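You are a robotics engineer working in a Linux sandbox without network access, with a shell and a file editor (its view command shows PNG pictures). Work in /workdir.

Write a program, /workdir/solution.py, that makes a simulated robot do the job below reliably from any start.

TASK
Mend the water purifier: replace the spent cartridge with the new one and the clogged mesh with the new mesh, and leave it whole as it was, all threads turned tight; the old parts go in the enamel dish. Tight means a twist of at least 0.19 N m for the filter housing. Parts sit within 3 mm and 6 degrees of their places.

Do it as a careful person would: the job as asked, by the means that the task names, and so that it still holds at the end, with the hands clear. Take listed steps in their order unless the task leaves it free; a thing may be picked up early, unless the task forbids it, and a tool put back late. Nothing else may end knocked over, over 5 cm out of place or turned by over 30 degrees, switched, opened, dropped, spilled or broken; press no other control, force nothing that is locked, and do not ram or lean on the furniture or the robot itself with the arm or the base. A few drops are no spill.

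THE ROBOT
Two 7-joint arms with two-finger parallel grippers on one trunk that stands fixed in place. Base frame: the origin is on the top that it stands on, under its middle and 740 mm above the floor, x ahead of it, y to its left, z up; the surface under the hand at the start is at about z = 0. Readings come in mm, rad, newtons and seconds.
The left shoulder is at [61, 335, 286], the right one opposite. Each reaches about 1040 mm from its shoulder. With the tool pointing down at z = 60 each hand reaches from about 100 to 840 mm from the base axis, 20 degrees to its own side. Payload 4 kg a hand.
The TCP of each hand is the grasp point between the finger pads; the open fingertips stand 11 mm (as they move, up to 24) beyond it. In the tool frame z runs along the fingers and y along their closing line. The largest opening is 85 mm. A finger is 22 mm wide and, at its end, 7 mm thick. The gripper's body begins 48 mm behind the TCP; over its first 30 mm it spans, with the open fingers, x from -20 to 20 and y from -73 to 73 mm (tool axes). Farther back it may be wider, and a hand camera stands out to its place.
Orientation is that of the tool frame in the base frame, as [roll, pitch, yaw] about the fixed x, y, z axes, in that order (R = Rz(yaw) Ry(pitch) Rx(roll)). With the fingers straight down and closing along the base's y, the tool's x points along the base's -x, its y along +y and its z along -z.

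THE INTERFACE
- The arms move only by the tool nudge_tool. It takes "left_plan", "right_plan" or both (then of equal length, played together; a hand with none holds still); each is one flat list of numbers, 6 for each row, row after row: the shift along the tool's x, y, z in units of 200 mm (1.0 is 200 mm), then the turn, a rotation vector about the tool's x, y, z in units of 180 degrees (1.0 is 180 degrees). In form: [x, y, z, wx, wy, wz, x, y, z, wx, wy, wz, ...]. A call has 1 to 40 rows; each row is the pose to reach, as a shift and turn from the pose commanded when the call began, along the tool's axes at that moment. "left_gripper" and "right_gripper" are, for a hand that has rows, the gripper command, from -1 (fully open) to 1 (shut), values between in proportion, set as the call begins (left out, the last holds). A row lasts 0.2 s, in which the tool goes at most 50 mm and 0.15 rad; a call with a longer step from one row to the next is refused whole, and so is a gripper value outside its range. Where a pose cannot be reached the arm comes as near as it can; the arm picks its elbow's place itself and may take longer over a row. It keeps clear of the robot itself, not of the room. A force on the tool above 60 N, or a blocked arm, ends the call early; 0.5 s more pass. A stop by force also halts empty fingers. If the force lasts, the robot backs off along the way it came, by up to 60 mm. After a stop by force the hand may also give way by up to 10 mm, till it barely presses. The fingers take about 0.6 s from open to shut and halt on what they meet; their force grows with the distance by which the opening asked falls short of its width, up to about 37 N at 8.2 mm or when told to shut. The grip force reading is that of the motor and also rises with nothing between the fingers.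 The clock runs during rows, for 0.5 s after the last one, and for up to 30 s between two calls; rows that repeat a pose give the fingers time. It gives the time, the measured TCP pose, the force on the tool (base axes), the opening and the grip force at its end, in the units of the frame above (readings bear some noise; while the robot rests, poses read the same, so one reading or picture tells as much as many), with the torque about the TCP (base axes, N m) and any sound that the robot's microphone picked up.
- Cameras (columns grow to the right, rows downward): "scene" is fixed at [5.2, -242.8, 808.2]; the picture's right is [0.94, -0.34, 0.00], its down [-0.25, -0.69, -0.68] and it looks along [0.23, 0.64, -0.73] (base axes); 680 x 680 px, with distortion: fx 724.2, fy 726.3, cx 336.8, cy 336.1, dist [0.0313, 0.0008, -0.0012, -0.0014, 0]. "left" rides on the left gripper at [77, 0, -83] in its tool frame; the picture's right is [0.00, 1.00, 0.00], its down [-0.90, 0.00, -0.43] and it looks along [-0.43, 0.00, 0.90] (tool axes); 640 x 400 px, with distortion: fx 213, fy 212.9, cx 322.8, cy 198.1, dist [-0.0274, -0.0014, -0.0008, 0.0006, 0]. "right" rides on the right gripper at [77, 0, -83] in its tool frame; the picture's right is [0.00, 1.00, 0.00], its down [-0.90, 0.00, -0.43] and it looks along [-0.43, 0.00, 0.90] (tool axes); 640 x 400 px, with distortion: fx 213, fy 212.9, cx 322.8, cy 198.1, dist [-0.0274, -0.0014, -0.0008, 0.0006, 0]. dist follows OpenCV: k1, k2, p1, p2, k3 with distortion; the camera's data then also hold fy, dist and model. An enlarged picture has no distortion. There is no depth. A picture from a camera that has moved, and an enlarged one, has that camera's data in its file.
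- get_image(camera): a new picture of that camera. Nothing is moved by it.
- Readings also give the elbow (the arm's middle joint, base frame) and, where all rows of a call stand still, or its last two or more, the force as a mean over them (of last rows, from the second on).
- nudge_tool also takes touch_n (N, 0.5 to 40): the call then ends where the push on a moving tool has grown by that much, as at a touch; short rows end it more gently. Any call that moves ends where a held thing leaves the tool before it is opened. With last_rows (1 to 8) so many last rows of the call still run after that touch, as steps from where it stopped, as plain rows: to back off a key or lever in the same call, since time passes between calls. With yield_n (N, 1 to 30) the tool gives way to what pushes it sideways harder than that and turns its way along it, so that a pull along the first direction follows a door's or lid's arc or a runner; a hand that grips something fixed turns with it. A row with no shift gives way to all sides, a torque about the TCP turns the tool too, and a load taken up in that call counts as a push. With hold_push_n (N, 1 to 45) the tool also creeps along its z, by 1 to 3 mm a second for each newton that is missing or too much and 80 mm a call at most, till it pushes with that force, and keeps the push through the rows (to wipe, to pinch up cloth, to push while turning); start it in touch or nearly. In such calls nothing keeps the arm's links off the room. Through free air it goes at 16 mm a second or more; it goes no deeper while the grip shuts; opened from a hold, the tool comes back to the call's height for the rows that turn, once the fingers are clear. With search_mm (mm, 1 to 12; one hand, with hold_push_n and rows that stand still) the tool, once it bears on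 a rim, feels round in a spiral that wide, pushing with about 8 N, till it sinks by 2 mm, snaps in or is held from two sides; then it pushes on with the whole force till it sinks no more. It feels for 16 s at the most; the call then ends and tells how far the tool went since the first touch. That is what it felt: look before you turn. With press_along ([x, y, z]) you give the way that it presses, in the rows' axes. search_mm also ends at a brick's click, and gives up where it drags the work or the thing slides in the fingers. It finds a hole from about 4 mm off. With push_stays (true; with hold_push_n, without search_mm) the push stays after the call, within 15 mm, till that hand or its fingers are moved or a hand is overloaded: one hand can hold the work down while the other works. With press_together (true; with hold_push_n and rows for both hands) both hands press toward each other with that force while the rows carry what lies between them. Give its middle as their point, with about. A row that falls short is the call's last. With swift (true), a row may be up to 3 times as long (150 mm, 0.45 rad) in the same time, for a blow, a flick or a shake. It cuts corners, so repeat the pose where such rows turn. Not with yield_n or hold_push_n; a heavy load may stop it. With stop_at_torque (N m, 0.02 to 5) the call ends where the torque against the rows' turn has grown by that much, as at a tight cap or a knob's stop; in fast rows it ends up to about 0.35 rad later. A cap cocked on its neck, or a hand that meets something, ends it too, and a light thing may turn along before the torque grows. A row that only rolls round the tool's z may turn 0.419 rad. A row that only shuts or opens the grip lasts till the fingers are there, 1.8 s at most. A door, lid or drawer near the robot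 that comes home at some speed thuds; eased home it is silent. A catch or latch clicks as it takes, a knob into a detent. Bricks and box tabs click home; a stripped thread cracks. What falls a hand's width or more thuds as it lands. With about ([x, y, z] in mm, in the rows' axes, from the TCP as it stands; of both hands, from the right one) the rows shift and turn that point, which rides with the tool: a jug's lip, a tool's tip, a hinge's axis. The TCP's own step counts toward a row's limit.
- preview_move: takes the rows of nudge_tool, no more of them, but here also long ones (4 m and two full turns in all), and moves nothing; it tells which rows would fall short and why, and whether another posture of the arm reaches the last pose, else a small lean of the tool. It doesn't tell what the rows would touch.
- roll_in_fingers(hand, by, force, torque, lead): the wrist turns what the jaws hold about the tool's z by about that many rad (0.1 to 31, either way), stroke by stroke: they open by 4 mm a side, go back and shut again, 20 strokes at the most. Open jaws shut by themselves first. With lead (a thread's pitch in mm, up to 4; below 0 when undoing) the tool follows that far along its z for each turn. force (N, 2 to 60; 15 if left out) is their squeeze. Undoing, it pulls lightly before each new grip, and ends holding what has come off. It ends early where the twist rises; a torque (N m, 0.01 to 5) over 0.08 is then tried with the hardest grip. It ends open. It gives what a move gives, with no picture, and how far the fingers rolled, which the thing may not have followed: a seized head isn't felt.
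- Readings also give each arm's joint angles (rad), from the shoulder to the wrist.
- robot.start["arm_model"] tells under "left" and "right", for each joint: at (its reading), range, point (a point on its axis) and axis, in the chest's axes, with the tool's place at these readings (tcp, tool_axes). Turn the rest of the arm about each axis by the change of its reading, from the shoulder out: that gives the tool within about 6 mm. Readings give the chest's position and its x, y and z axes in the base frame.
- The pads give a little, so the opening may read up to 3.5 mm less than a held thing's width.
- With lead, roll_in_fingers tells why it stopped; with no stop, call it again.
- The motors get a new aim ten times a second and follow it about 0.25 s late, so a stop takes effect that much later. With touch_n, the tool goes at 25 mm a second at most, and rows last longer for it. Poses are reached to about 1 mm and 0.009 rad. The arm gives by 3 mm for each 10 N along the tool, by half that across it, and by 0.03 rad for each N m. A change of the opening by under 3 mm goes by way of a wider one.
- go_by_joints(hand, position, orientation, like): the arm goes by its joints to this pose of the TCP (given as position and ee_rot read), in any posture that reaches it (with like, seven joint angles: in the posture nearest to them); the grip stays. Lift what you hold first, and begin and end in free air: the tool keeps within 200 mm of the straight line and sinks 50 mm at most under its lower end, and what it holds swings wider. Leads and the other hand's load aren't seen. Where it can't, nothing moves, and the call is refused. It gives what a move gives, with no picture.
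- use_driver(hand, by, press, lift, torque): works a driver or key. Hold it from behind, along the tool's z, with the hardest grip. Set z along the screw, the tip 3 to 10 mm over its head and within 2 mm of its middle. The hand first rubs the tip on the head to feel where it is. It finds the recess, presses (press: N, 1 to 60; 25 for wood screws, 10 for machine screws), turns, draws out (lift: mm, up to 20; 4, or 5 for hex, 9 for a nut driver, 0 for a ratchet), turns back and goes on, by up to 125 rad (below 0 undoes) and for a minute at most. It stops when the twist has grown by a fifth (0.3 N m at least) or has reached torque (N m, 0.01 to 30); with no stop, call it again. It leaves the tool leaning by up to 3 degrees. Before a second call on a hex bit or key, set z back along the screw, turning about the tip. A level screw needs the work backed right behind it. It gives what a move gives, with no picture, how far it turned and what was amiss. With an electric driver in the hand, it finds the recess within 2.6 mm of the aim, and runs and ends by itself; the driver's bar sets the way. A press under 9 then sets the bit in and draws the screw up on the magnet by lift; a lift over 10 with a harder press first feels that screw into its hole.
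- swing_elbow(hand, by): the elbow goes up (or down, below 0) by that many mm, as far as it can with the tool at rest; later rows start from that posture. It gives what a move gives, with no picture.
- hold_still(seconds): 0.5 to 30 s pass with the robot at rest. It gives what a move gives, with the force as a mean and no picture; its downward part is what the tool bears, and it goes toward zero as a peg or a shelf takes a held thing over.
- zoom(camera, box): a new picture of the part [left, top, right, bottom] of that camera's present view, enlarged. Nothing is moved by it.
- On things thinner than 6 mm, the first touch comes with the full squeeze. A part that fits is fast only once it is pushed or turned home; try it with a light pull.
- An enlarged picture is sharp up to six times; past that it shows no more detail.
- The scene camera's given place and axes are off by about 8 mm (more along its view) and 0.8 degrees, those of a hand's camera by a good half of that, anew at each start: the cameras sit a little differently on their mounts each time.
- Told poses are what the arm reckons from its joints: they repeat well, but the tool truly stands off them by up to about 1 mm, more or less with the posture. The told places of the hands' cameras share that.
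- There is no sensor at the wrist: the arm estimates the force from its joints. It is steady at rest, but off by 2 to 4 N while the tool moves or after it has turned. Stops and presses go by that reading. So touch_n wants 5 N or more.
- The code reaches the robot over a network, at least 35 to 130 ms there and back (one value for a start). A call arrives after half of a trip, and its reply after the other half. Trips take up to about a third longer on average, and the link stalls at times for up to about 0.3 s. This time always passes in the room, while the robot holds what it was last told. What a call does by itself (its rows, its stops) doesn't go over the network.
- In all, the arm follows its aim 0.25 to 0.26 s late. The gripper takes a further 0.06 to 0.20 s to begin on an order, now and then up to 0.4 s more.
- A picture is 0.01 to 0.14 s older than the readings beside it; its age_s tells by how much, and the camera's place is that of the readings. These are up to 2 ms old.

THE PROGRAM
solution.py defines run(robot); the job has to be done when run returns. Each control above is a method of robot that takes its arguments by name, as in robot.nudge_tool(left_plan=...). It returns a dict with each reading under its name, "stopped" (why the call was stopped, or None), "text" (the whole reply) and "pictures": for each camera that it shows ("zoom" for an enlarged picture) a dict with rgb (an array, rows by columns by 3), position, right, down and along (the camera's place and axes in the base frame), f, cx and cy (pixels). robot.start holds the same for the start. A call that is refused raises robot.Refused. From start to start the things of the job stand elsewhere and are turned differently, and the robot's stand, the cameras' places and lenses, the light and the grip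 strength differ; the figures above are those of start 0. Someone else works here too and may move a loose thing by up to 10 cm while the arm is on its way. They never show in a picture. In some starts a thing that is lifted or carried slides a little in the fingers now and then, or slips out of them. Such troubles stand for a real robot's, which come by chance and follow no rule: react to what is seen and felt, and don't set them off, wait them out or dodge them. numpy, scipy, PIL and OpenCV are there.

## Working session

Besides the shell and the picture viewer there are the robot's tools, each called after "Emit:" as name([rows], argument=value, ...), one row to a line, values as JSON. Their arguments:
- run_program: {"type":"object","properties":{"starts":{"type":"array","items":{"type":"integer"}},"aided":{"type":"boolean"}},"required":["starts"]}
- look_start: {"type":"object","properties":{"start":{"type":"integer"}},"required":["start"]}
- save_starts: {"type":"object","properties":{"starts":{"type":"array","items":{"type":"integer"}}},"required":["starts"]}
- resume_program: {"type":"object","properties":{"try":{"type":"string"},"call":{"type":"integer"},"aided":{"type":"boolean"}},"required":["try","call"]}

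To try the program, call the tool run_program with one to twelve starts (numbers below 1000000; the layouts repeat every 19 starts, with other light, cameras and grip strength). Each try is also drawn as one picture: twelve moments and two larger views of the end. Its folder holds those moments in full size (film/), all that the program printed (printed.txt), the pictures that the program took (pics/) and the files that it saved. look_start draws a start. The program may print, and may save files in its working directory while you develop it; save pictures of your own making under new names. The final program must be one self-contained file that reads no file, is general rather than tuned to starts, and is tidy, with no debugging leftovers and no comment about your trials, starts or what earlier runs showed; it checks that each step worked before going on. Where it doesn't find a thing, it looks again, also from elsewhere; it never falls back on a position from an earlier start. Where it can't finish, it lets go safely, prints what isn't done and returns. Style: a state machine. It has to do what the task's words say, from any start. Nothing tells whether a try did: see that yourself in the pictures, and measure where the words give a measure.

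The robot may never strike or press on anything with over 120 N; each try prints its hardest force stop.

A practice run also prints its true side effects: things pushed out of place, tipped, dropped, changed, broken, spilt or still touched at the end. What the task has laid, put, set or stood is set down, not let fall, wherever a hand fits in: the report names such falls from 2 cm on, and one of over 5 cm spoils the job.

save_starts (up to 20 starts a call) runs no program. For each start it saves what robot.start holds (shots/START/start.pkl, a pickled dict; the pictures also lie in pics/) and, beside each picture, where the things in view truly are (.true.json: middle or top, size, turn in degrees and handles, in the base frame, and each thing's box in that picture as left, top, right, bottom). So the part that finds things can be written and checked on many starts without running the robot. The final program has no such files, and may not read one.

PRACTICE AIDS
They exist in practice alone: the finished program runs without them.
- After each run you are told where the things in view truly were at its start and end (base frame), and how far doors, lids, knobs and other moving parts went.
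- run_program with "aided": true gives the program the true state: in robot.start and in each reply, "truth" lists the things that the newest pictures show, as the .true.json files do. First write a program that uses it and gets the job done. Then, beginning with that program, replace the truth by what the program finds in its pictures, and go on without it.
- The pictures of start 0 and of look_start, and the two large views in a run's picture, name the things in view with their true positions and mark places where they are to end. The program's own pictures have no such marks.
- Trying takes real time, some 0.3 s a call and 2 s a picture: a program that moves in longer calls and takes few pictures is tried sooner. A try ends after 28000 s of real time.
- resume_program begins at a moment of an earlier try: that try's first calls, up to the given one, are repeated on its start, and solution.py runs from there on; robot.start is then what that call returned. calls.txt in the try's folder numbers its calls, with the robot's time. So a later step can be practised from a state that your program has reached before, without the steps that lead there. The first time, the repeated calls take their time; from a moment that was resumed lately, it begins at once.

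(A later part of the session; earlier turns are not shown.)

View /workdir/view/scenes0.png

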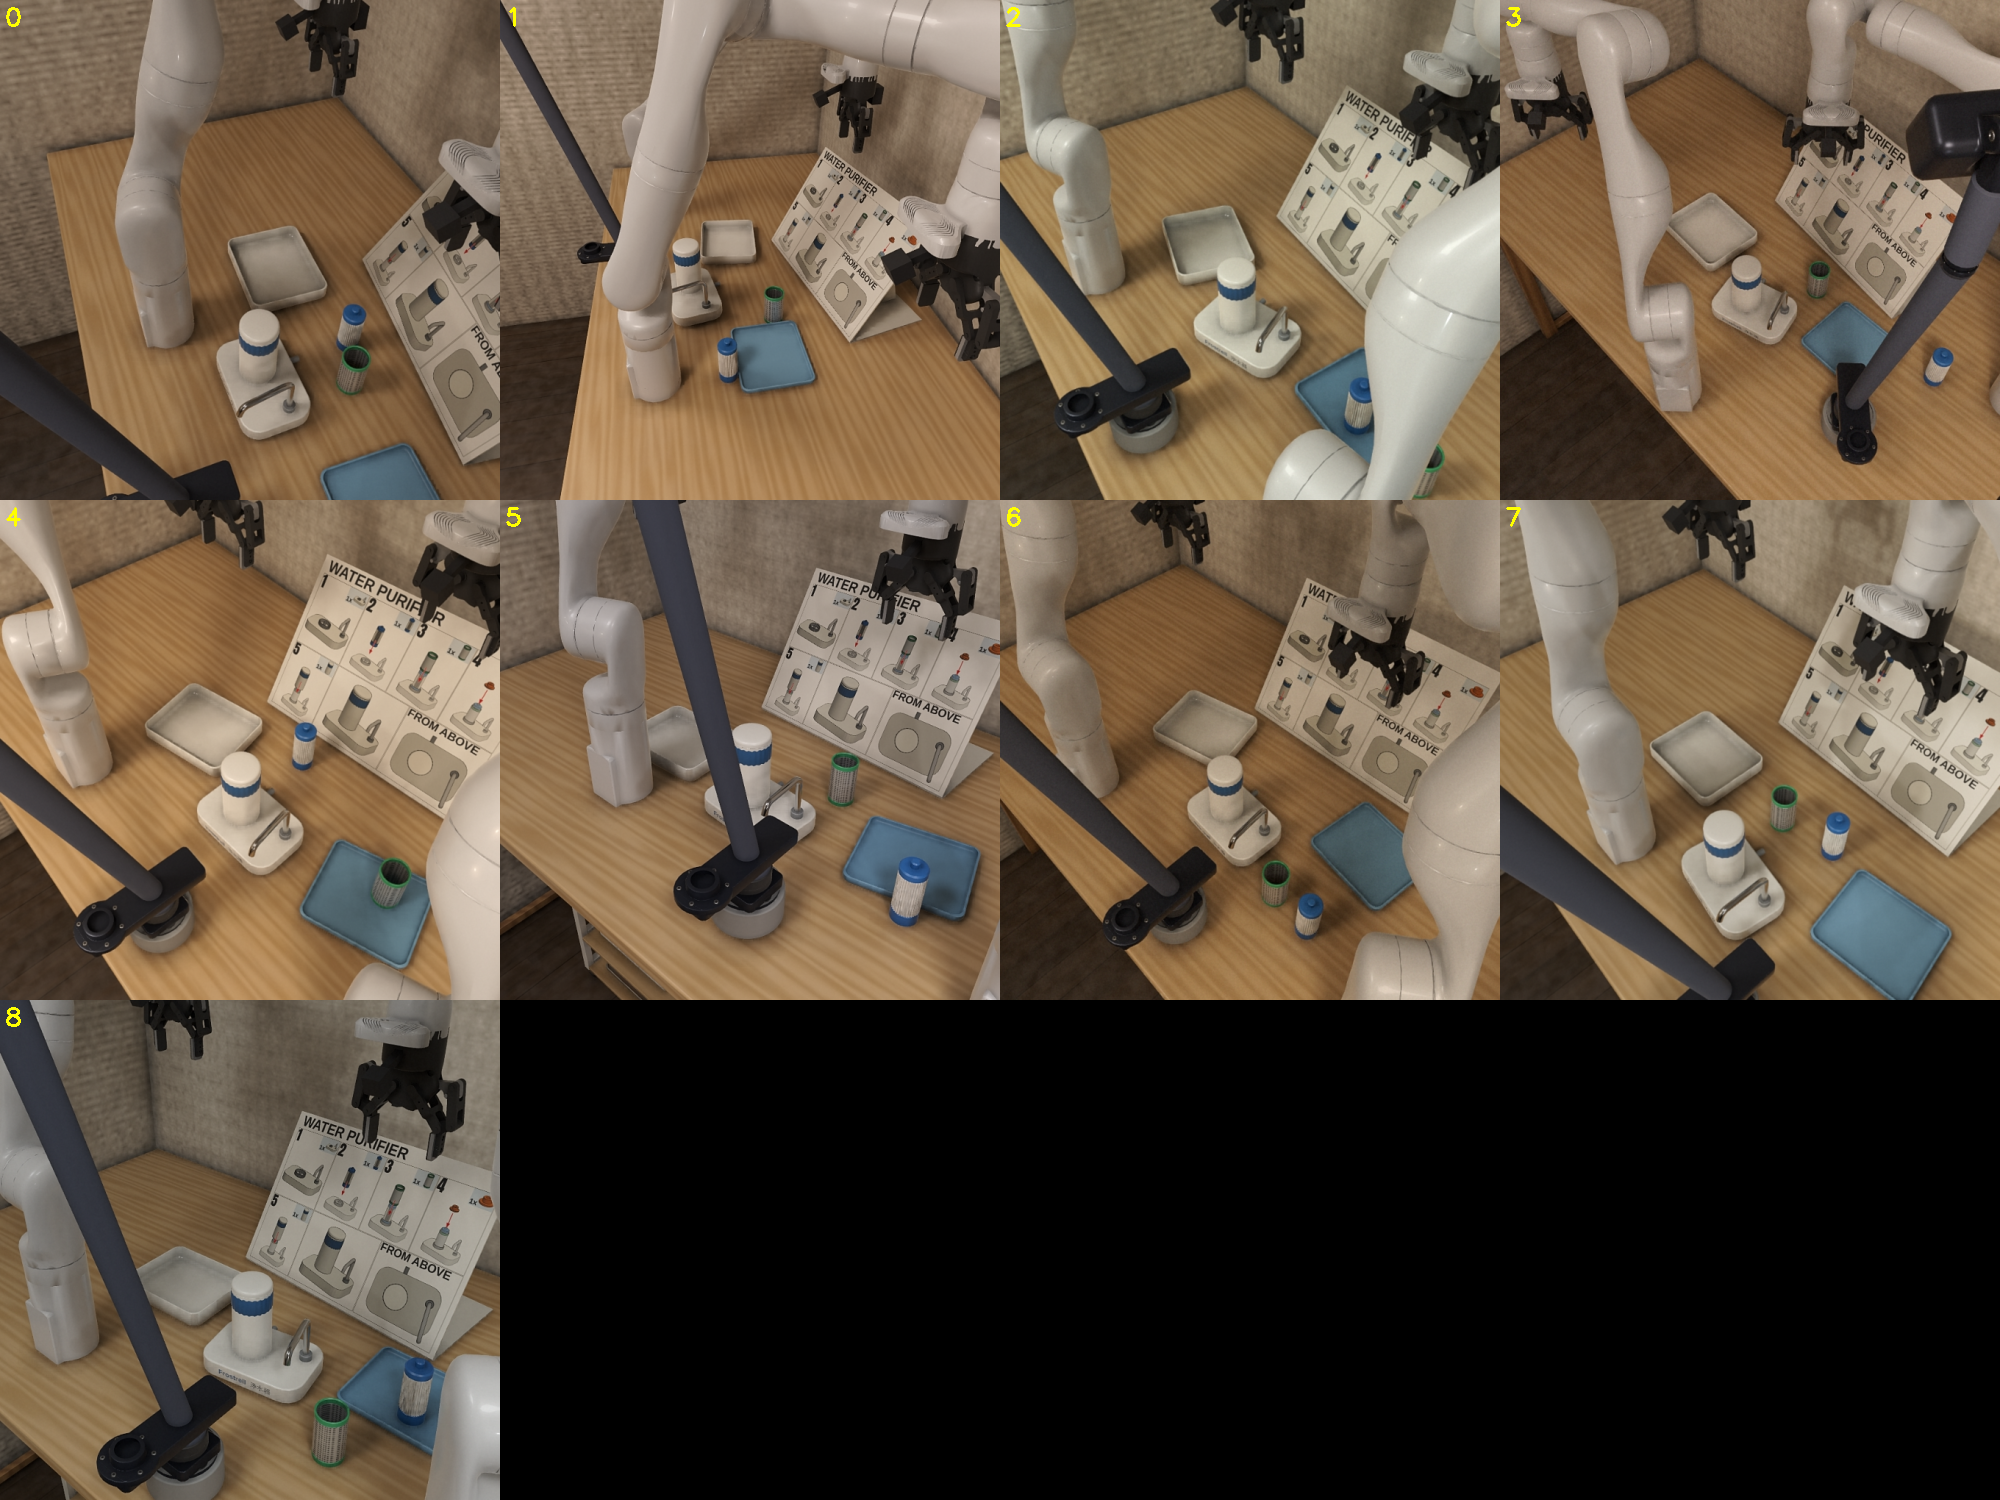

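View /workdir/view/scenes1.png

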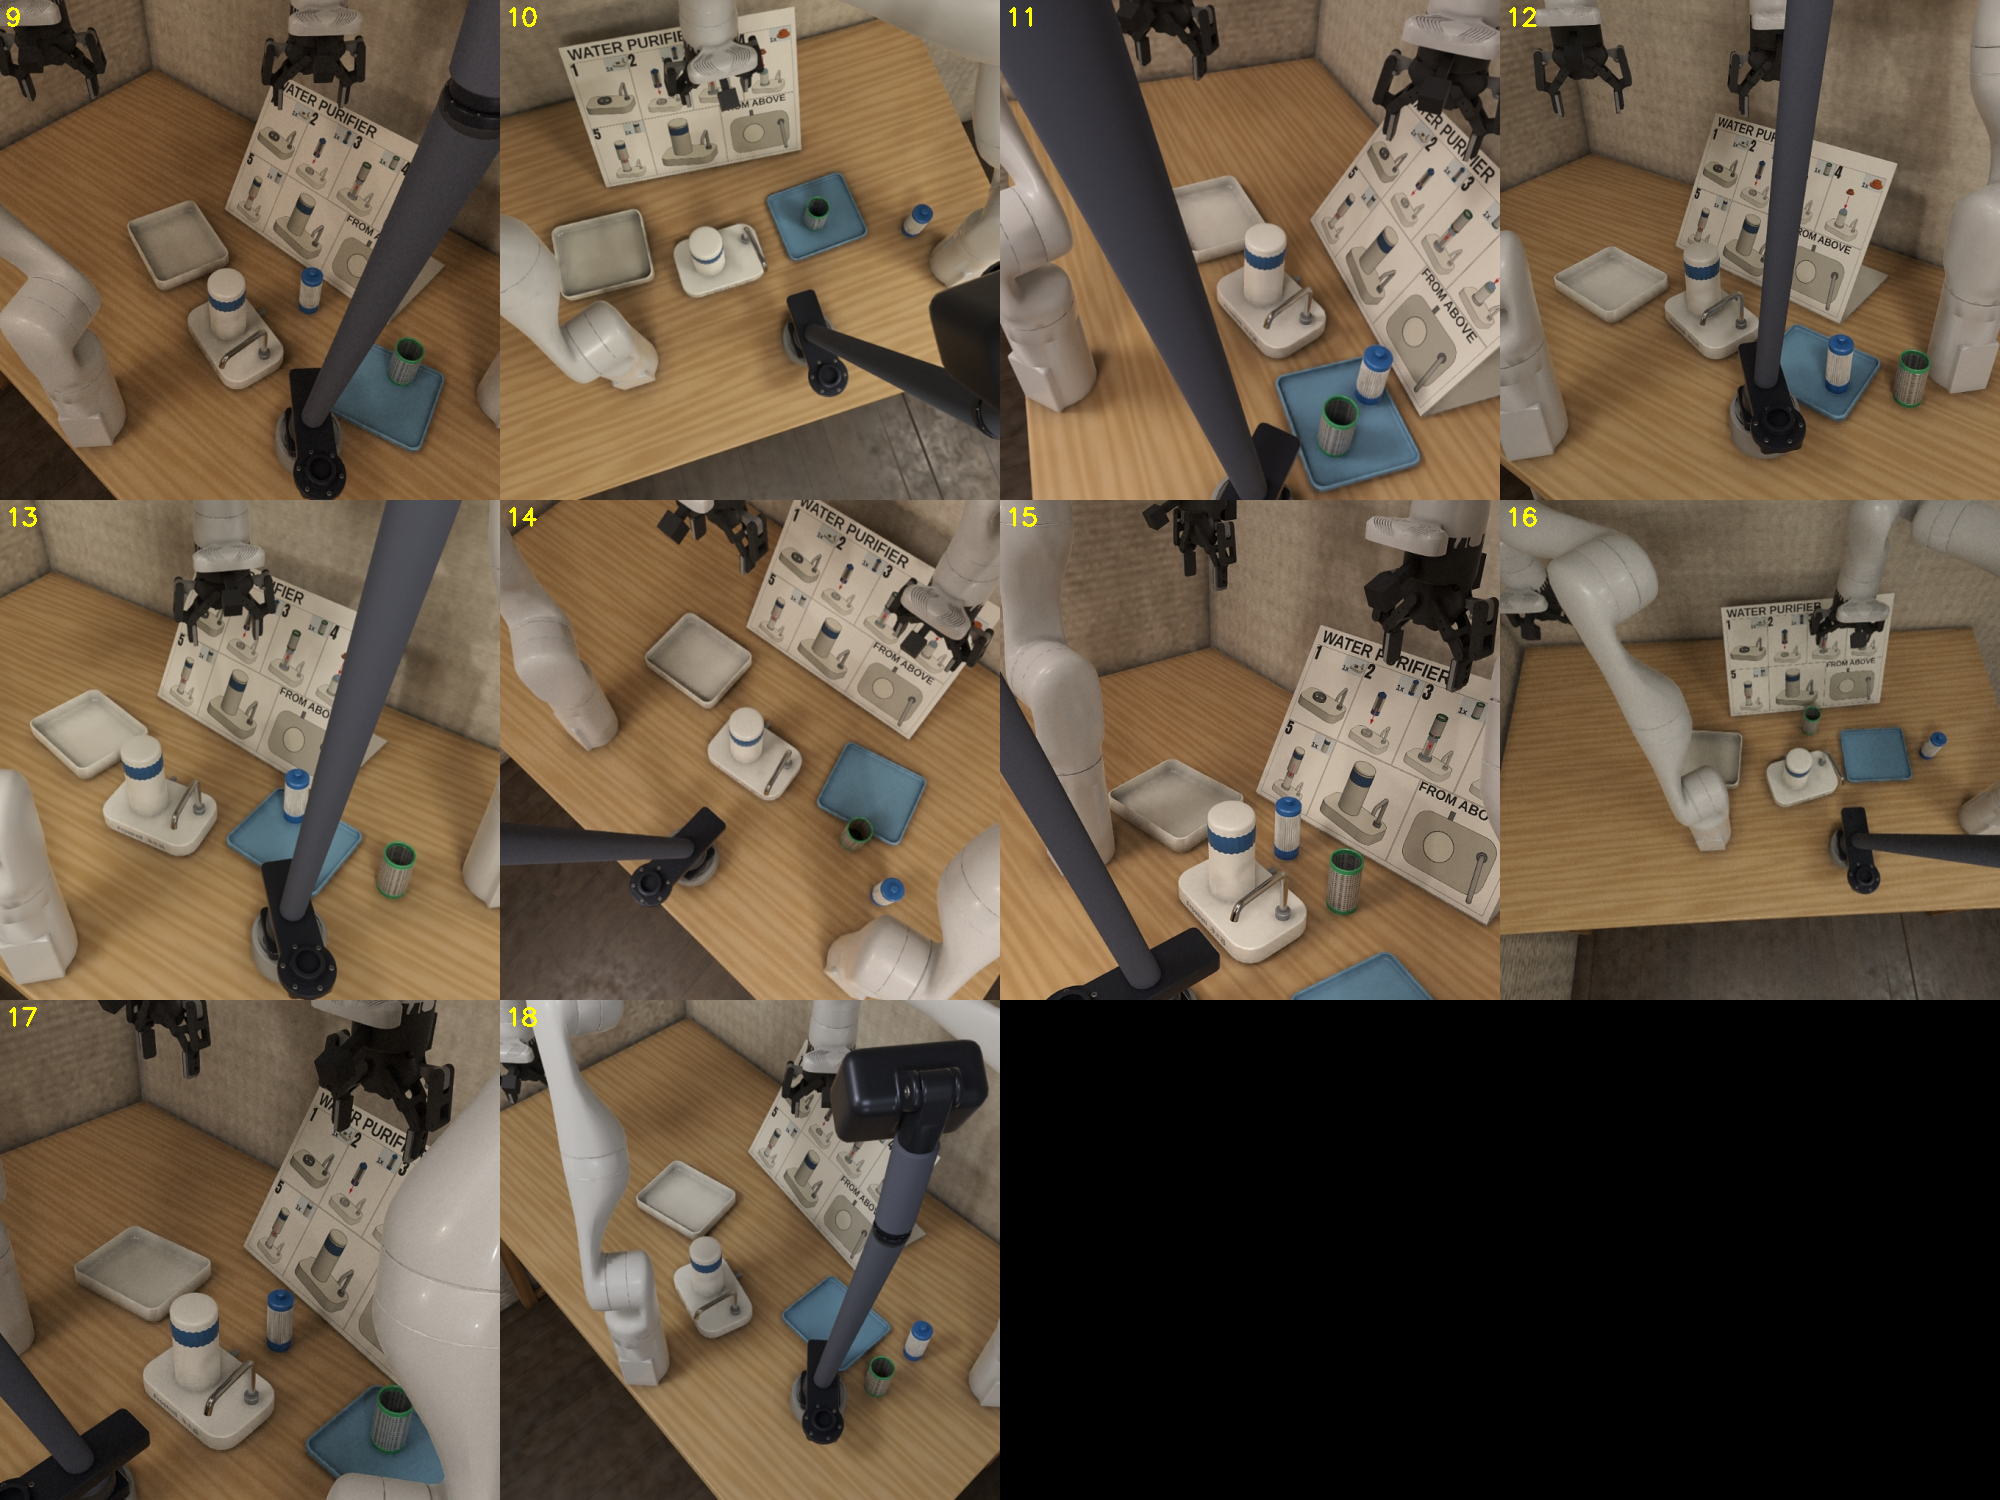

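```bash
cd /workdir; cat > solution.py <<'E'
import numpy as np
def run(robot):
    import os, sys
    print(os.getcwd(), sys.version)
    print(robot.start.get('truth'))
    for box in ([330,150,680,500],[350,190,520,360],[490,210,680,400],[330,280,500,450],[260,360,460,560],[400,470,610,680]):
        r=robot.zoom(camera='scene',box=box)
        print(r['text'], {k:v for k,v in r['pictures']['zoom'].items() if k!='rgb'}, r['pictures']['zoom']['rgb'].shape)
    r=robot.zoom(camera='right',box=[200,0,400,200])
    print(r['text'], {k:v for k,v in r['pictures']['zoom'].items() if k!='rgb'}, r['pictures']['zoom']['rgb'].shape)
    r=robot.zoom(camera='right',box=[0,0,640,400])
    print(r['text'], {k:v for k,v in r['pictures']['zoom'].items() if k!='rgb'}, r['pictures']['zoom']['rgb'].shape)
    r=robot.nudge_tool(left_plan=[0,0,-0.1,0,0,0])
    print({k:v for k,v in r.items() if k!='pictures'}, r['pictures'].keys())
    r=robot.preview_move(left_plan=[1,-2,0,0,0,0, 1,-2,1,0,0,0])
    print({k:v for k,v in r.items() if k!='pictures'})
    r=robot.get_image(camera='left')
    print({k:v for k,v in r.items() if k!='pictures'}, r['pictures'].keys())
E
```

```text
(no output)
```

Emit:
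run_program(starts=[8], aided=true)

```text
start 8: the program ran to its end; ended at 2 s after 11 calls; force stops 0; side effects: none; picture: runs/002_start8/film.png
truly, at the start (base frame, mm): purifier foot middle [222.0, 56.0, 56.0], turned -80.0 degrees; cartridge middle [276.0, -168.0, 55.0], turned 52.0 degrees; mesh middle [148.0, -118.0, 40.0], turned -74.0 degrees; filter housing middle [217.0, 76.0, 92.0], turned -80.0 degrees; enamel dish top [286.0, 292.0, 4.0], turned -88.0 degrees; water purifier leaflet middle [515.0, 64.0, 133.0], turned -95.0 degrees; blue tray middle [306.0, -152.0, 6.0], turned -89.0 degrees; enamel dish middle [286.0, 292.0, 15.0], turned -88.0 degrees
truly, at the end (base frame, mm): purifier foot middle [222.0, 56.0, 56.0], turned -80.0 degrees; cartridge middle [276.0, -168.0, 55.0], turned 52.0 degrees; mesh middle [148.0, -118.0, 40.0], turned -74.0 degrees; filter housing middle [217.0, 76.0, 92.0], turned -80.0 degrees; enamel dish top [286.0, 292.0, 4.0], turned -88.0 degrees; water purifier leaflet middle [515.0, 64.0, 133.0], turned -95.0 degrees; blue tray middle [306.0, -152.0, 6.0], turned -89.0 degrees; enamel dish middle [286.0, 292.0, 15.0], turned -88.0 degrees
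t the robot's body; short by 172.0 mm and 0.0 rad; another posture of the arm reaches the last pose)", 'left hand would fall short': "row 2 (row 2: the arm would meet the robot's body; short by 172.0 mm and 0.0 rad; another posture of the arm reaches the last pose)", 'truth': [{'name': 'purifier foot', 'centre': [222.0, 56.0, 56.0], 'size': [170.0, 147.0, 112.0], 'yaw': -80.0, 'tilt': 0, 'foot_top_z': [0.0, 112.0]}, {'name': 'cartridge', 'centre': [276.0, -168.0, 55.0], 'size': [38.0, 38.0, 101.0], 'yaw': 52.0, 'tilt': 0, 'foot_top_z': [4.0, 105.0]}, {'name': 'mesh', 'centre': [148.0, -118.0, 40.0], 'size': [44.0, 44.0, 80.0], 'yaw': -74.0, 'tilt': 0, 'foot_top_z': [0.0, 80.0]}, {'name': 'filter housing', 'centre': [217.0, 76.0, 92.0], 'size': [60.0, 60.0, 124.0], 'yaw': -80.0, 'tilt': 0, 'foot_top_z': [30.0, 154.0]}, {'name': 'enamel dish', 'top': [286.0, 292.0, 4.0], 'size': [174.0, 144.0], 'yaw': -88.0}, {'name': 'water purifier leaflet', 'centre': [515.0, 64.0, 133.0], 'size': [420.0, 193.0, 265.0], 'yaw': -95.0, 'tilt': 0, 'foot_top_z': [0.0, 265.0]}, {'name': 'blue tray', 'centre': [306.0, -152.0, 6.0], 'size': [170.0, 150.0, 12.0], 'yaw': -89.0, 'tilt': 0, 'foot_top_z': [0.0, 12.0]}, {'name': 'enamel dish', 'centre': [286.0, 292.0, 15.0], 'size': [180.0, 150.0, 30.0], 'yaw': -88.0, 'tilt': 0, 'foot_top_z': [0.0, 30.0]}]}
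{'stopped': None, 'text': 'taken', 'taken': '', 'truth': [{'name': 'purifier foot', 'centre': [222.0, 56.0, 56.0], 'size': [170.0, 147.0, 112.0], 'yaw': -80.0, 'tilt': 0, 'foot_top_z': [0.0, 112.0]}, {'name': 'cartridge', 'centre': [276.0, -168.0, 55.0], 'size': [38.0, 38.0, 101.0], 'yaw': 52.0, 'tilt': 0, 'foot_top_z': [4.0, 105.0]}, {'name': 'mesh', 'centre': [148.0, -118.0, 40.0], 'size': [44.0, 44.0, 80.0], 'yaw': -74.0, 'tilt': 0, 'foot_top_z': [0.0, 80.0]}, {'name': 'filter housing', 'centre': [217.0, 76.0, 92.0], 'size': [60.0, 60.0, 124.0], 'yaw': -80.0, 'tilt': 0, 'foot_top_z': [30.0, 154.0]}, {'name': 'enamel dish', 'top': [286.0, 292.0, 4.0], 'size': [174.0, 144.0], 'yaw': -88.0}, {'name': 'water purifier leaflet', 'centre': [515.0, 64.0, 133.0], 'size': [420.0, 193.0, 265.0], 'yaw': -95.0, 'tilt': 0, 'foot_top_z': [0.0, 265.0]}, {'name': 'blue tray', 'centre': [306.0, -152.0, 6.0], 'size': [170.0, 150.0, 12.0], 'yaw': -89.0, 'tilt': 0, 'foot_top_z': [0.0, 12.0]}, {'name': 'enamel dish', 'centre': [286.0, 292.0, 15.0], 'size': [180.0, 150.0, 30.0], 'yaw': -88.0, 'tilt': 0, 'foot_top_z': [0.0, 30.0]}]} dict_keys(['left'])
```

```bash
cd /workdir; ls -R runs/002_start8; cut -c1-700 runs/002_start8/printed.txt; cat runs/002_start8/calls.txt
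```

```text
runs/002_start8:
calls.txt
film
film.png
pics
printed.txt
solution.py

runs/002_start8/film:
00_0s.png
01_0s.png
02_0s.png
03_0s.png
04_0s.png
05_0s.png
06_2s.png
07_2s.png
08_2s.png
09_2s.png
10_2s.png
11_2s.png

runs/002_start8/pics:
000_left.json
000_left.png
000_right.json
000_right.png
000_scene.json
000_scene.png
001_zoom.json
001_zoom.png
002_zoom.json
002_zoom.png
003_zoom.json
003_zoom.png
004_zoom.json
004_zoom.png
005_zoom.json
005_zoom.png
006_zoom.json
006_zoom.png
007_zoom.json
007_zoom.png
008_zoom.json
008_zoom.png
011_left.json
011_left.png
/workdir/runs/002_start8 3.13.15 (main, Aug  5 2026, 12:25:43) [GCC 15.3.0]
[{'name': 'purifier foot', 'centre': [222.0, 56.0, 56.0], 'size': [170.0, 147.0, 112.0], 'yaw': -80.0, 'tilt': 0, 'foot_top_z': [0.0, 112.0]}, {'name': 'cartridge', 'centre': [276.0, -168.0, 55.0], 'size': [38.0, 38.0, 101.0], 'yaw': 52.0, 'tilt': 0, 'foot_top_z': [4.0, 105.0]}, {'name': 'mesh', 'centre': [148.0, -118.0, 40.0], 'size': [44.0, 44.0, 80.0], 'yaw': -74.0, 'tilt': 0, 'foot_top_z': [0.0, 80.0]}, {'name': 'filter housing', 'centre': [217.0, 76.0, 92.0], 'size': [60.0, 60.0, 124.0], 'yaw': -80.0, 'tilt': 0, 'foot_top_z': [30.0, 154.0]}, {'name': 'enamel dish', 'top': [286.0, 292.0, 4.0], 'size': [174.0, 144.0], 'yaw': -88.0}, {'name': 'water purifier leaflet', 'centre': [515.0, 64.
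1.95 times; it has an f, cx and cy of its own {'position': array([-359.2, -423.3,  669.5]), 'right': array([ 0.652 , -0.7582,  0.    ]), 'down': array([-0.3918, -0.3369, -0.8561]), 'along': array([ 0.6492,  0.5582, -0.5167]), 'f': 1681.2, 'cx': 13.2, 'cy': 361.1, 'age_s': 0.103} (680, 680, 3)
4.00 times; it has an f, cx and cy of its own {'position': array([-359.2, -423.3,  669.5]), 'right': array([ 0.652 , -0.7582,  0.    ]), 'down': array([-0.3918, -0.3369, -0.8561]), 'along': array([ 0.6492,  0.5582, -0.5167]), 'f': 3453.2, 'cx': -53.0, 'cy': 583.3, 'age_s': 0.109} (680, 680, 3)
3.59 times; it has an f, cx and cy of its own {'position': array([-359.2, -423.3,  669.5]), 'right': array([ 0.652 , -0.7582,  0.    ]), 'down': array([-0.3918, -0.3369, -0.8561]), 'along': array([ 0.6492,  0.5582, -0.5167]), 'f': 3099.4, 'cx': -549.6, 'cy': 450.8, 'age_s': 0.115} (680, 680, 3)
4.00 times; it has an f, cx and cy of its own {'position': array([-359.2, -423.3,  669.5]), 'right': array([ 0.652 , -0.7582,  0.    ]), 'down': array([-0.3918, -0.3369, -0.8561]), 'along': array([ 0.6492,  0.5582, -0.5167]), 'f': 3451.5, 'cx': 27.2, 'cy': 224.5, 'age_s': 0.111} (680, 680, 3)
3.40 times; it has an f, cx and cy of its own {'position': array([-359.2, -423.3,  669.5]), 'right': array([ 0.652 , -0.7582,  0.    ]), 'down': array([-0.3918, -0.3369, -0.8561]), 'along': array([ 0.6492,  0.5582, -0.5167]), 'f': 2933.4, 'cx': 260.8, 'cy': -79.8, 'age_s': 0.06} (680, 680, 3)
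3.25 times; it has an f, cx and cy of its own {'position': array([-359.2, -423.3,  669.5]), 'right': array([ 0.652 , -0.7582,  0.    ]), 'down': array([-0.3918, -0.3369, -0.8561]), 'along': array([ 0.6492,  0.5582, -0.5167]), 'f': 2799.4, 'cx': -204.9, 'cy': -431.0, 'age_s': 0.114} (680, 680, 3)
1.91 times; it has an f, cx and cy of its own {'position': array([294.9, -49.9, 434. ]), 'right': array([0.0041, 1.    , 0.0027]), 'down': array([ 0.9029, -0.0048,  0.4298]), 'along': array([ 4.298e-01,  6.000e-04, -9.029e-01]), 'f': 407.2, 'cx': 366.1, 'cy': 392.9, 'age_s': 0.031} (397, 640, 3)
0.84 times; it has an f, cx and cy of its own {'position': array([294.9, -49.9, 434. ]), 'right': array([0.0041, 1.    , 0.0027]), 'down': array([ 0.9029, -0.0048,  0.4299]), 'along': array([ 4.299e-01,  6.000e-04, -9.029e-01]), 'f': 179.4, 'cx': 326.1, 'cy': 194.5, 'age_s': 0.027} (397, 640, 3)
{'stopped': None, 'text': "t: 2.0\nleft_position: [441.6, 444.9, 399.5]\nleft_ee_rot: [-3.142, 0.002, -3.141]\nleft_wrist_force: [-1.6, -0.7, -0.6]\nleft_wrist_torque: [0.06, -0.3, -0.18]\nleft_grip_width: 85.3\nleft_gripper_force: 0.1\nleft_joint angles: [0.038, 0.202, 0.436, 1.347, -0.086, 1.607, -2.754]\nleft_elbow: [148.0, 333.0, 697.0]\nright_position: [372.6, -50.9, 351.6]\nright_ee_rot: [3.14, 0.0, 3.14]\nright_wrist_force: [0.0, 0.0, -0.3]\nright_wrist_torque: [-0.17, 0.0, -0.01]\nright_grip_width: 85.3\nright_gripper_force: 0.1\nright_joint angles: [0.593, 0.264, -0.178, 1.414, 0.045, 1.47, 2.37]\nright_elbow: [153.1, -274.1, 692.0]\nleft joints allow a turn about the tool's z of: [
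{'stopped': None, 'text': "left hand would fall short: row 2 (row 2: the arm would meet the robot's body; short by 172.0 mm and 0.0 rad; another posture of the arm reaches the last pose)", 'left hand would fall short': "row 2 (row 2: the arm would meet the robot's body; short by 172.0 mm and 0.0 rad; another posture of the arm reaches the last pose)", 'truth': [{'name': 'purifier foot', 'centre': [222.0, 56.0, 56.0], 'size': [170.0, 147.0, 112.0], 'yaw': -80.0, 'tilt': 0, 'foot_top_z': [0.0, 112.0]}, {'name': 'cartridge', 'centre': [276.0, -168.0, 55.0], 'size': [38.0, 38.0, 101.0], 'yaw': 52.0, 'tilt': 0, 'foot_top_z': [4.0, 105.0]}, {'name': 'mesh', 'centre': [148.0, -118.0, 40.0], 'size':
{'stopped': None, 'text': 'taken', 'taken': '', 'truth': [{'name': 'purifier foot', 'centre': [222.0, 56.0, 56.0], 'size': [170.0, 147.0, 112.0], 'yaw': -80.0, 'tilt': 0, 'foot_top_z': [0.0, 112.0]}, {'name': 'cartridge', 'centre': [276.0, -168.0, 55.0], 'size': [38.0, 38.0, 101.0], 'yaw': 52.0, 'tilt': 0, 'foot_top_z': [4.0, 105.0]}, {'name': 'mesh', 'centre': [148.0, -118.0, 40.0], 'size': [44.0, 44.0, 80.0], 'yaw': -74.0, 'tilt': 0, 'foot_top_z': [0.0, 80.0]}, {'name': 'filter housing', 'centre': [217.0, 76.0, 92.0], 'size': [60.0, 60.0, 124.0], 'yaw': -80.0, 'tilt': 0, 'foot_top_z': [30.0, 154.0]}, {'name': 'enamel dish', 'top': [286.0, 292.0, 4.0], 'size': [174.0, 144.0], 'yaw': -88.0},
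1 0.1 s zoom
2 0.2 s zoom
3 0.4 s zoom
4 0.5 s zoom
5 0.7 s zoom
6 0.8 s zoom
7 0.9 s zoom
8 1.1 s zoom
9 2.0 s nudge_tool
10 2.1 s preview_move
11 2.2 s get_image
```

```bash
cd /workdir; sed -n 11p runs/002_start8/printed.txt | cut -c600-1800; cat > dev/mont.py <<'E'
import sys,numpy as np,cv2
# usage: mont.py out cols width files...
out,cols,w=sys.argv[1],int(sys.argv[2]),int(sys.argv[3])
ims=[]
for f in sys.argv[4:]:
    im=cv2.imread(f)
    if im is None: continue
    im=cv2.resize(im,(w,int(im.shape[0]*w/im.shape[1])),interpolation=cv2.INTER_AREA)
    p=f.split('/')
    lab=(p[-3]+' ' if len(p)>2 else '')+p[-1][:-4]
    cv2.putText(im,lab,(4,14),0,0.45,(0,255,255),1)
    ims.append(im)
rows=[]
for i in range(0,len(ims),cols):
    r=ims[i:i+cols]; h=max(a.shape[0] for a in r)
    r=[np.pad(a,((0,h-a.shape[0]),(0,0),(0,0))) for a in r]
    while len(r)<cols: r.append(np.zeros((h,w,3),np.uint8))
    rows.append(np.hstack(r))
cv2.imwrite(out,np.vstack(rows))
E
python3 dev/mont.py view/a.png 3 640 runs/002_start8/pics/00[1-6]_zoom.png
```

```text
, 1.47, 2.37]\nright_elbow: [153.1, -274.1, 692.0]\nleft joints allow a turn about the tool's z of: [5.934, -0.349]\nchest position: [0.0, -0.1, 286.0]\nchest axes: [[1.0, 0.0, 0.0], [0.0, 1.0, 0.0], [0.0, 0.0, 1.0]]", 't': 2.0, 'left_position': [441.6, 444.9, 399.5], 'left_ee_rot': [-3.142, 0.002, -3.141], 'left_wrist_force': [-1.6, -0.7, -0.6], 'left_wrist_torque': [0.06, -0.3, -0.18], 'left_grip_width': 85.3, 'left_gripper_force': 0.1, 'left_joint angles': [0.038, 0.202, 0.436, 1.347, -0.086, 1.607, -2.754], 'left_elbow': [148.0, 333.0, 697.0], 'right_position': [372.6, -50.9, 351.6], 'right_ee_rot': [3.14, 0.0, 3.14], 'right_wrist_force': [0.0, 0.0, -0.3], 'right_wrist_torque': [-0.17, 0.0, -0.01], 'right_grip_width': 85.3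, 'right_gripper_force': 0.1, 'right_joint angles': [0.593, 0.264, -0.178, 1.414, 0.045, 1.47, 2.37], 'right_elbow': [153.1, -274.1, 692.0], "left joints allow a turn about the tool's z of": [5.934, -0.349], 'chest position': [0.0, -0.1, 286.0], 'chest axes': [[1.0, 0.0, 0.0], [0.0, 1.0, 0.0], [0.0, 0.0, 1.0]], 'truth': [{'name': 'purifier foot', 'centre': [222.0, 56.0, 56.0], 'size': [170.0, 147.0, 112.0], 'yaw': -80.0, 'tilt': 0, 'foot_top_z': [0.0, 112.0]}, 
```

View /workdir/view/a.png

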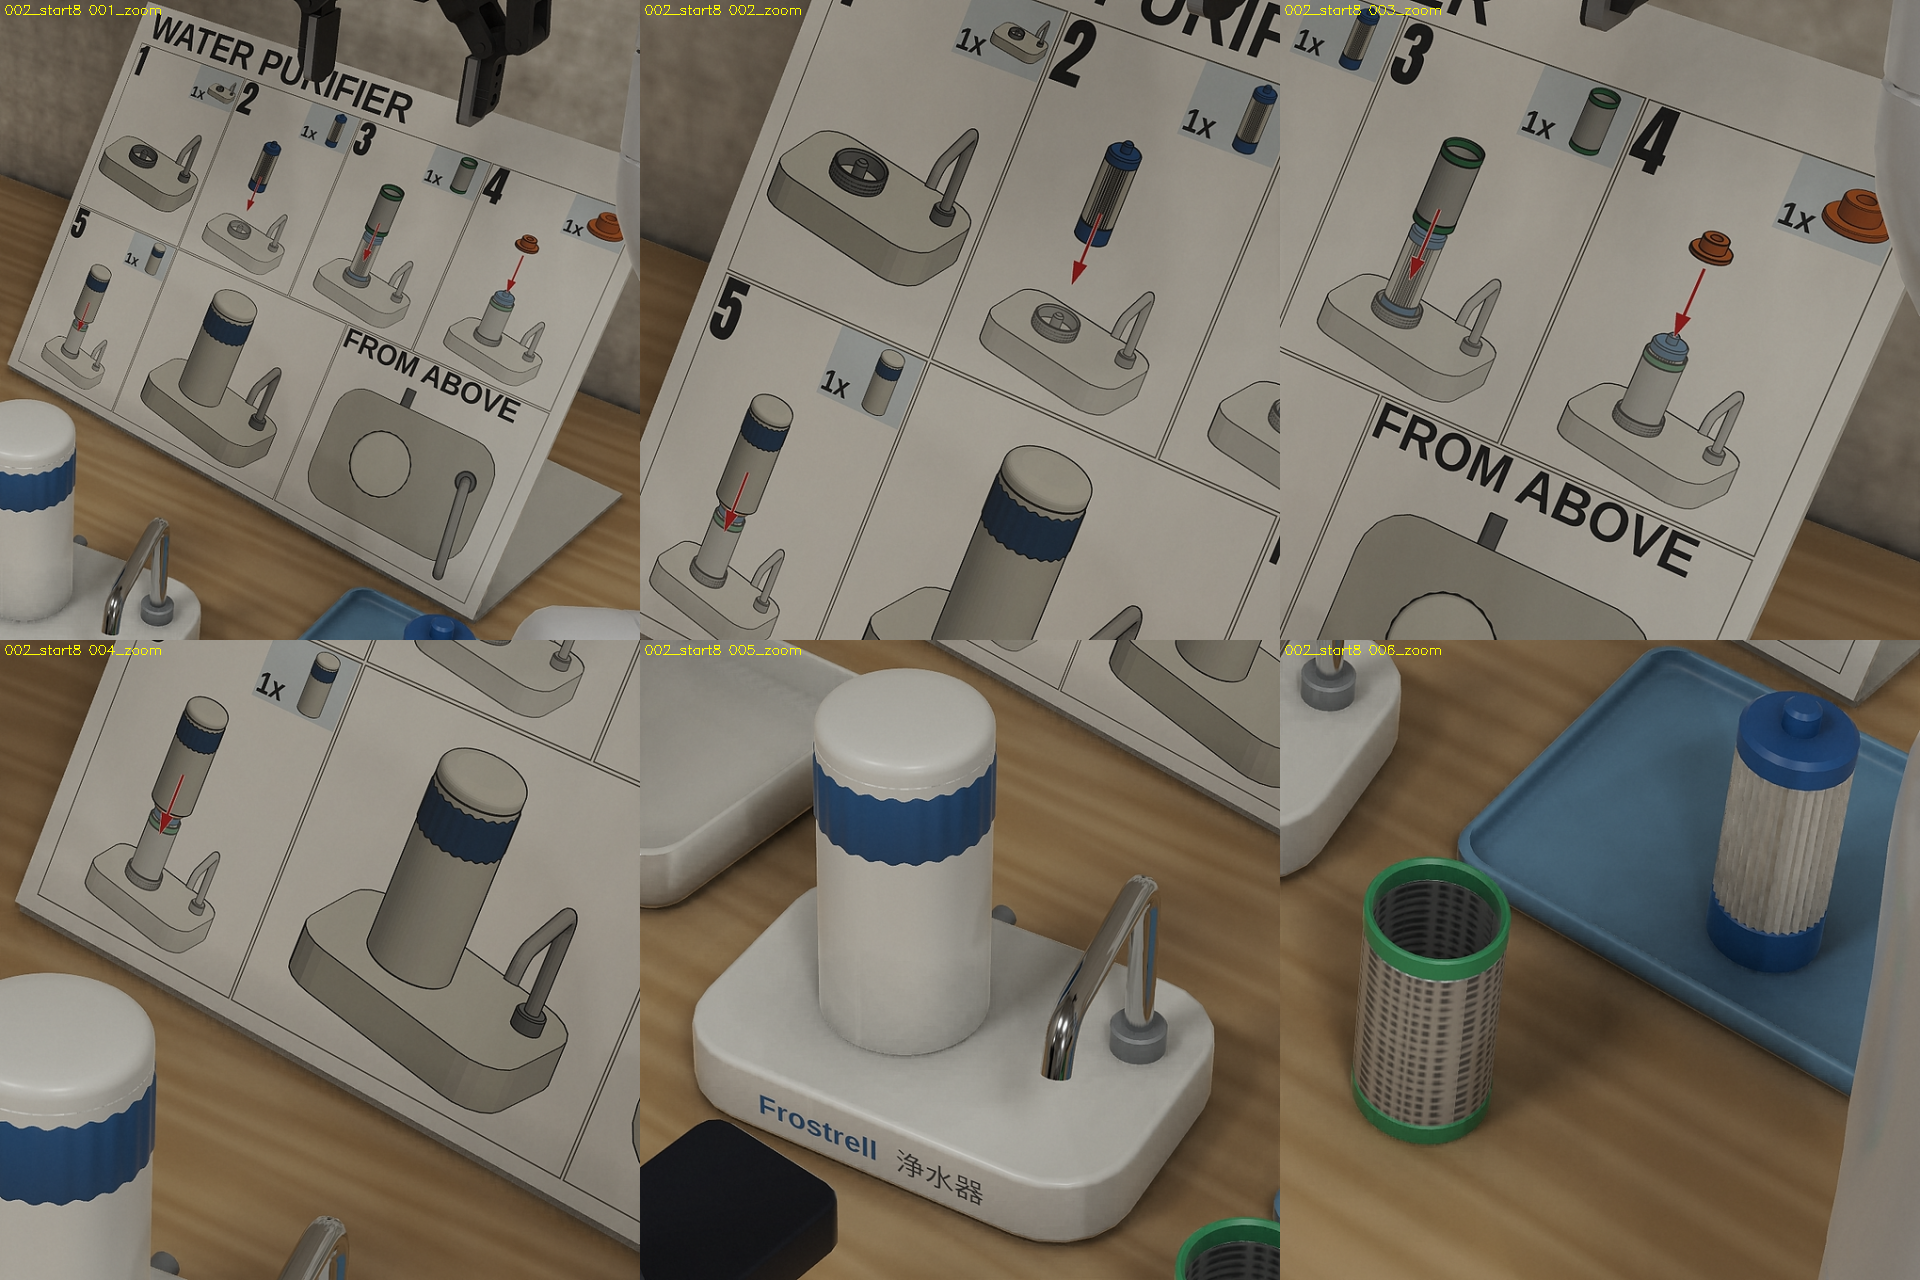

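```bash
cd /workdir; cat > dev/xlib.py <<'E'
import numpy as np, json
from scipy.spatial.transform import Rotation as Rot
def down(yaw):
    c,s=np.cos(yaw),np.sin(yaw)   # yaw: heading of tool x
    return np.array([[c,s,0],[s,-c,0],[0,0,-1.]])
class X:
    def __init__(s,robot):
        s.r=robot; s.last=robot.start; s.truth=robot.start.get('truth')
    def call(s,name,quiet=False,**k):
        r=getattr(s.r,name)(**k)
        if 'left_position' in r: s.last=r
        if 'truth' in r: s.truth=r['truth']
        if not quiet:
            h=k.get('hand') or ('left' if 'left_plan' in k else 'right')
            extra={a:b for a,b in r.items() if not(a.startswith(('left_','right_','chest')) or a in('text','pictures','truth','t') or 'joints allow' in a) and b is not None}
            if 'left_position' in r:
                print(name,h,r['t'],r[h+'_position'],r[h+'_ee_rot'],'F',r[h+'_wrist_force'],'T',r[h+'_wrist_torque'],'w',r[h+'_grip_width'],r[h+'_gripper_force'],'q',r[h+'_joint angles'],extra)
            else: print(name,extra)
        return r
    def pose(s,h):
        return np.array(s.last[h+'_position']),Rot.from_euler('xyz',s.last[h+'_ee_rot']).as_matrix()
    def rows(s,h,p,R,step=40,turn=0.13):
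        p0,R0=s.pose(h)
        if R is None: R=R0
        d=R0.T@(np.array(p,float)-p0); w=Rot.from_matrix(R0.T@R).as_rotvec()
        n=int(max(1,np.ceil(np.linalg.norm(d)/step),np.ceil(np.linalg.norm(w)/turn)))
        return [list(np.r_[d*i/n/200,w*i/n/np.pi]) for i in range(1,n+1)]
    def move(s,h,p,R=None,step=40,**k):
        rows=s.rows(h,p,R,step)
        rows=rows[:40]
        return s.call('nudge_tool',**{h+'_plan':[float(v) for r in rows for v in r]},**k)
    def grip(s,h,w,n=4):
        g=float(np.clip(1-2*w/85,-1,1))
        return s.call('nudge_tool',**{h+'_plan':[0.]*6*n,h+'_gripper':g})
    def joints(s,h,p,R,like=None):
        k={} if like is None else dict(like=[float(v) for v in like])
        return s.call('go_by_joints',hand=h,position=[float(v) for v in p],orientation=[float(v) for v in Rot.from_matrix(R).as_euler('xyz')],**k)
    def thing(s,name):
        for o in s.truth:
            if o['name']==name and 'centre' in o: return o
    def show(s):
        for o in s.truth:
            if 'centre' in o and o['name'] not in('water purifier leaflet','blue tray','enamel dish'): print('   ',o)
    def zoom_at(s,cam,P,half):
        if cam=='scene':
            c=s.scene; 
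            v=np.array(P)-c['position']; z=v@c['along']; u=c['cx']+c['f']*(v@c['right'])/z; w=c['cy']+c['f']*(v@c['down'])/z
            r=c['f']*half/z; box=[u-r,w-r,u+r,w+r]; W,H=680,680
        else:
            p,R=s.pose(cam); v=R.T@(np.array(P)-p)-[77,0,-83]
            z=v@[-.431,0,.902]; u=322+213*v[1]/z; w=198+213*(v@[-.902,0,-.431])/z; r=213*half/z
            box=[u-1.6*r,w-r,u+1.6*r,w+r]; W,H=640,400
        box=[int(np.clip(b,0,m)) for b,m in zip(box,(W,H,W,H))]
        return s.call('zoom',quiet=True,camera=cam,box=box)
E
cat > solution.py <<'E'
import sys; sys.path.insert(0,'/workdir/dev')
from xlib import *
def run(robot):
    x=X(robot); x.scene=robot.start['pictures']['scene']
    H=np.array(x.thing('filter housing')['centre'])
    h='left'
    x.move('right',[330,-250,380])
    R=down(np.radians(-100))
    x.move(h,[330,300,380],R)
    R=down(np.radians(-60))
    x.move(h,[H[0],H[1],260],R)
    x.call('get_image',quiet=True,camera=h)
    x.move(h,[H[0],H[1],190],R)
    x.move(h,[H[0],H[1],190],R)
    x.call('get_image',quiet=True,camera=h)
    x.move(h,[H[0],H[1],128],R,step=20)
    x.move(h,[H[0],H[1],128],R,step=20)
    x.grip(h,0)
    x.call('get_image',quiet=True,camera=h)
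    x.zoom_at('scene',[H[0],H[1],110],130)
    x.show()
    x.call('roll_in_fingers',hand=h,by=-3,force=40,lead=-3)
    x.zoom_at('scene',[H[0],H[1],110],130)
    x.show()
    x.call('roll_in_fingers',hand=h,by=-20,force=40,lead=-3)
    x.zoom_at('scene',[H[0],H[1],110],130)
    x.show()
E
```

```text
(no output)
```

Emit:
run_program(starts=[8], aided=true)

```text
start 8: the program ran to its end; ended at 17 s after 16 calls; force stops 0; side effects: none; picture: runs/003_start8/film.png
truly, at the start (base frame, mm): purifier foot middle [222.0, 56.0, 56.0], turned -80.0 degrees; cartridge middle [276.0, -168.0, 55.0], turned 52.0 degrees; mesh middle [148.0, -118.0, 40.0], turned -74.0 degrees; filter housing middle [217.0, 76.0, 92.0], turned -80.0 degrees; enamel dish top [286.0, 292.0, 4.0], turned -88.0 degrees; water purifier leaflet middle [515.0, 64.0, 133.0], turned -95.0 degrees; blue tray middle [306.0, -152.0, 6.0], turned -89.0 degrees; enamel dish middle [286.0, 292.0, 15.0], turned -88.0 degrees
truly, at the end (base frame, mm): purifier foot middle [222.0, 56.0, 56.0], turned -80.0 degrees; cartridge middle [276.0, -168.0, 55.0], turned 52.0 degrees; mesh middle [148.0, -118.0, 40.0], turned -74.0 degrees; filter housing middle [217.0, 76.0, 92.0], turned -80.0 degrees; enamel dish top [286.0, 292.0, 4.0], turned -88.0 degrees; enamel dish middle [286.0, 292.0, 15.0], turned -88.0 degrees; blue tray middle [306.0, -152.0, 6.0], turned -89.0 degrees; water purifier leaflet middle [515.0, 64.0, 133.0], turned -95.0 degrees
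can': 'row 1 (row 1: joint 6, 7 at its end (1 is at the shoulder); short by 10.0 mm and 0.035 rad)'}
nudge_tool left 12.1 [332.9, 308.4, 354.4] [-3.135, 0.007, -1.916] F [-2.4, 0.3, 0.2] T [0.26, 0.02, 0.14] w 0.0 28.0 q [1.035, 0.969, 2.431, 1.819, -0.661, 2.049, -3.063] {}
    {'name': 'purifier foot', 'centre': [222.0, 56.0, 56.0], 'size': [170.0, 147.0, 112.0], 'yaw': -80.0, 'tilt': 0, 'foot_top_z': [0.0, 112.0]}
    {'name': 'cartridge', 'centre': [276.0, -168.0, 55.0], 'size': [38.0, 38.0, 101.0], 'yaw': 52.0, 'tilt': 0, 'foot_top_z': [4.0, 105.0]}
    {'name': 'mesh', 'centre': [148.0, -118.0, 40.0], 'size': [44.0, 44.0, 80.0], 'yaw': -74.0, 'tilt': 0, 'foot_top_z': [0.0, 80.0]}
    {'name': 'filter housing', 'centre': [217.0, 76.0, 92.0], 'size': [60.0, 60.0, 124.0], 'yaw': -80.0, 'tilt': 0, 'foot_top_z': [30.0, 154.0]}
roll_in_fingers left 14.4 [332.9, 308.4, 354.4] [-3.135, 0.007, -1.916] F [-2.0, 0.1, -0.1] T [0.29, 0.05, 0.12] w 0.0 28.2 q [1.035, 0.969, 2.431, 1.819, -0.661, 2.051, -3.063] {'stopped': 'the jaws are shut, and hold nothing', 'fingers rolled': 0.0, 'strokes': 0}
    {'name': 'purifier foot', 'centre': [222.0, 56.0, 56.0], 'size': [170.0, 147.0, 112.0], 'yaw': -80.0, 'tilt': 0, 'foot_top_z': [0.0, 112.0]}
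    {'name': 'cartridge', 'centre': [276.0, -168.0, 55.0], 'size': [38.0, 38.0, 101.0], 'yaw': 52.0, 'tilt': 0, 'foot_top_z': [4.0, 105.0]}
    {'name': 'mesh', 'centre': [148.0, -118.0, 40.0], 'size': [44.0, 44.0, 80.0], 'yaw': -74.0, 'tilt': 0, 'foot_top_z': [0.0, 80.0]}
    {'name': 'filter housing', 'centre': [217.0, 76.0, 92.0], 'size': [60.0, 60.0, 124.0], 'yaw': -80.0, 'tilt': 0, 'foot_top_z': [30.0, 154.0]}
roll_in_fingers left 16.7 [332.9, 308.4, 354.4] [-3.135, 0.007, -1.916] F [-2.1, 0.4, -0.2] T [0.26, 0.04, 0.13] w 0.0 28.1 q [1.035, 0.969, 2.431, 1.819, -0.661, 2.051, -3.063] {'stopped': 'the jaws are shut, and hold nothing', 'fingers rolled': 0.0, 'strokes': 0}
    {'name': 'purifier foot', 'centre': [222.0, 56.0, 56.0], 'size': [170.0, 147.0, 112.0], 'yaw': -80.0, 'tilt': 0, 'foot_top_z': [0.0, 112.0]}
    {'name': 'cartridge', 'centre': [276.0, -168.0, 55.0], 'size': [38.0, 38.0, 101.0], 'yaw': 52.0, 'tilt': 0, 'foot_top_z': [4.0, 105.0]}
    {'name': 'mesh', 'centre': [148.0, -118.0, 40.0], 'size': [44.0, 44.0, 80.0], 'yaw': -74.0, 'tilt': 0, 'foot_top_z': [0.0, 80.0]}
    {'name': 'filter housing', 'centre': [217.0, 76.0, 92.0], 'size': [60.0, 60.0, 124.0], 'yaw': -80.0, 'tilt': 0, 'foot_top_z': [30.0, 154.0]}
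```

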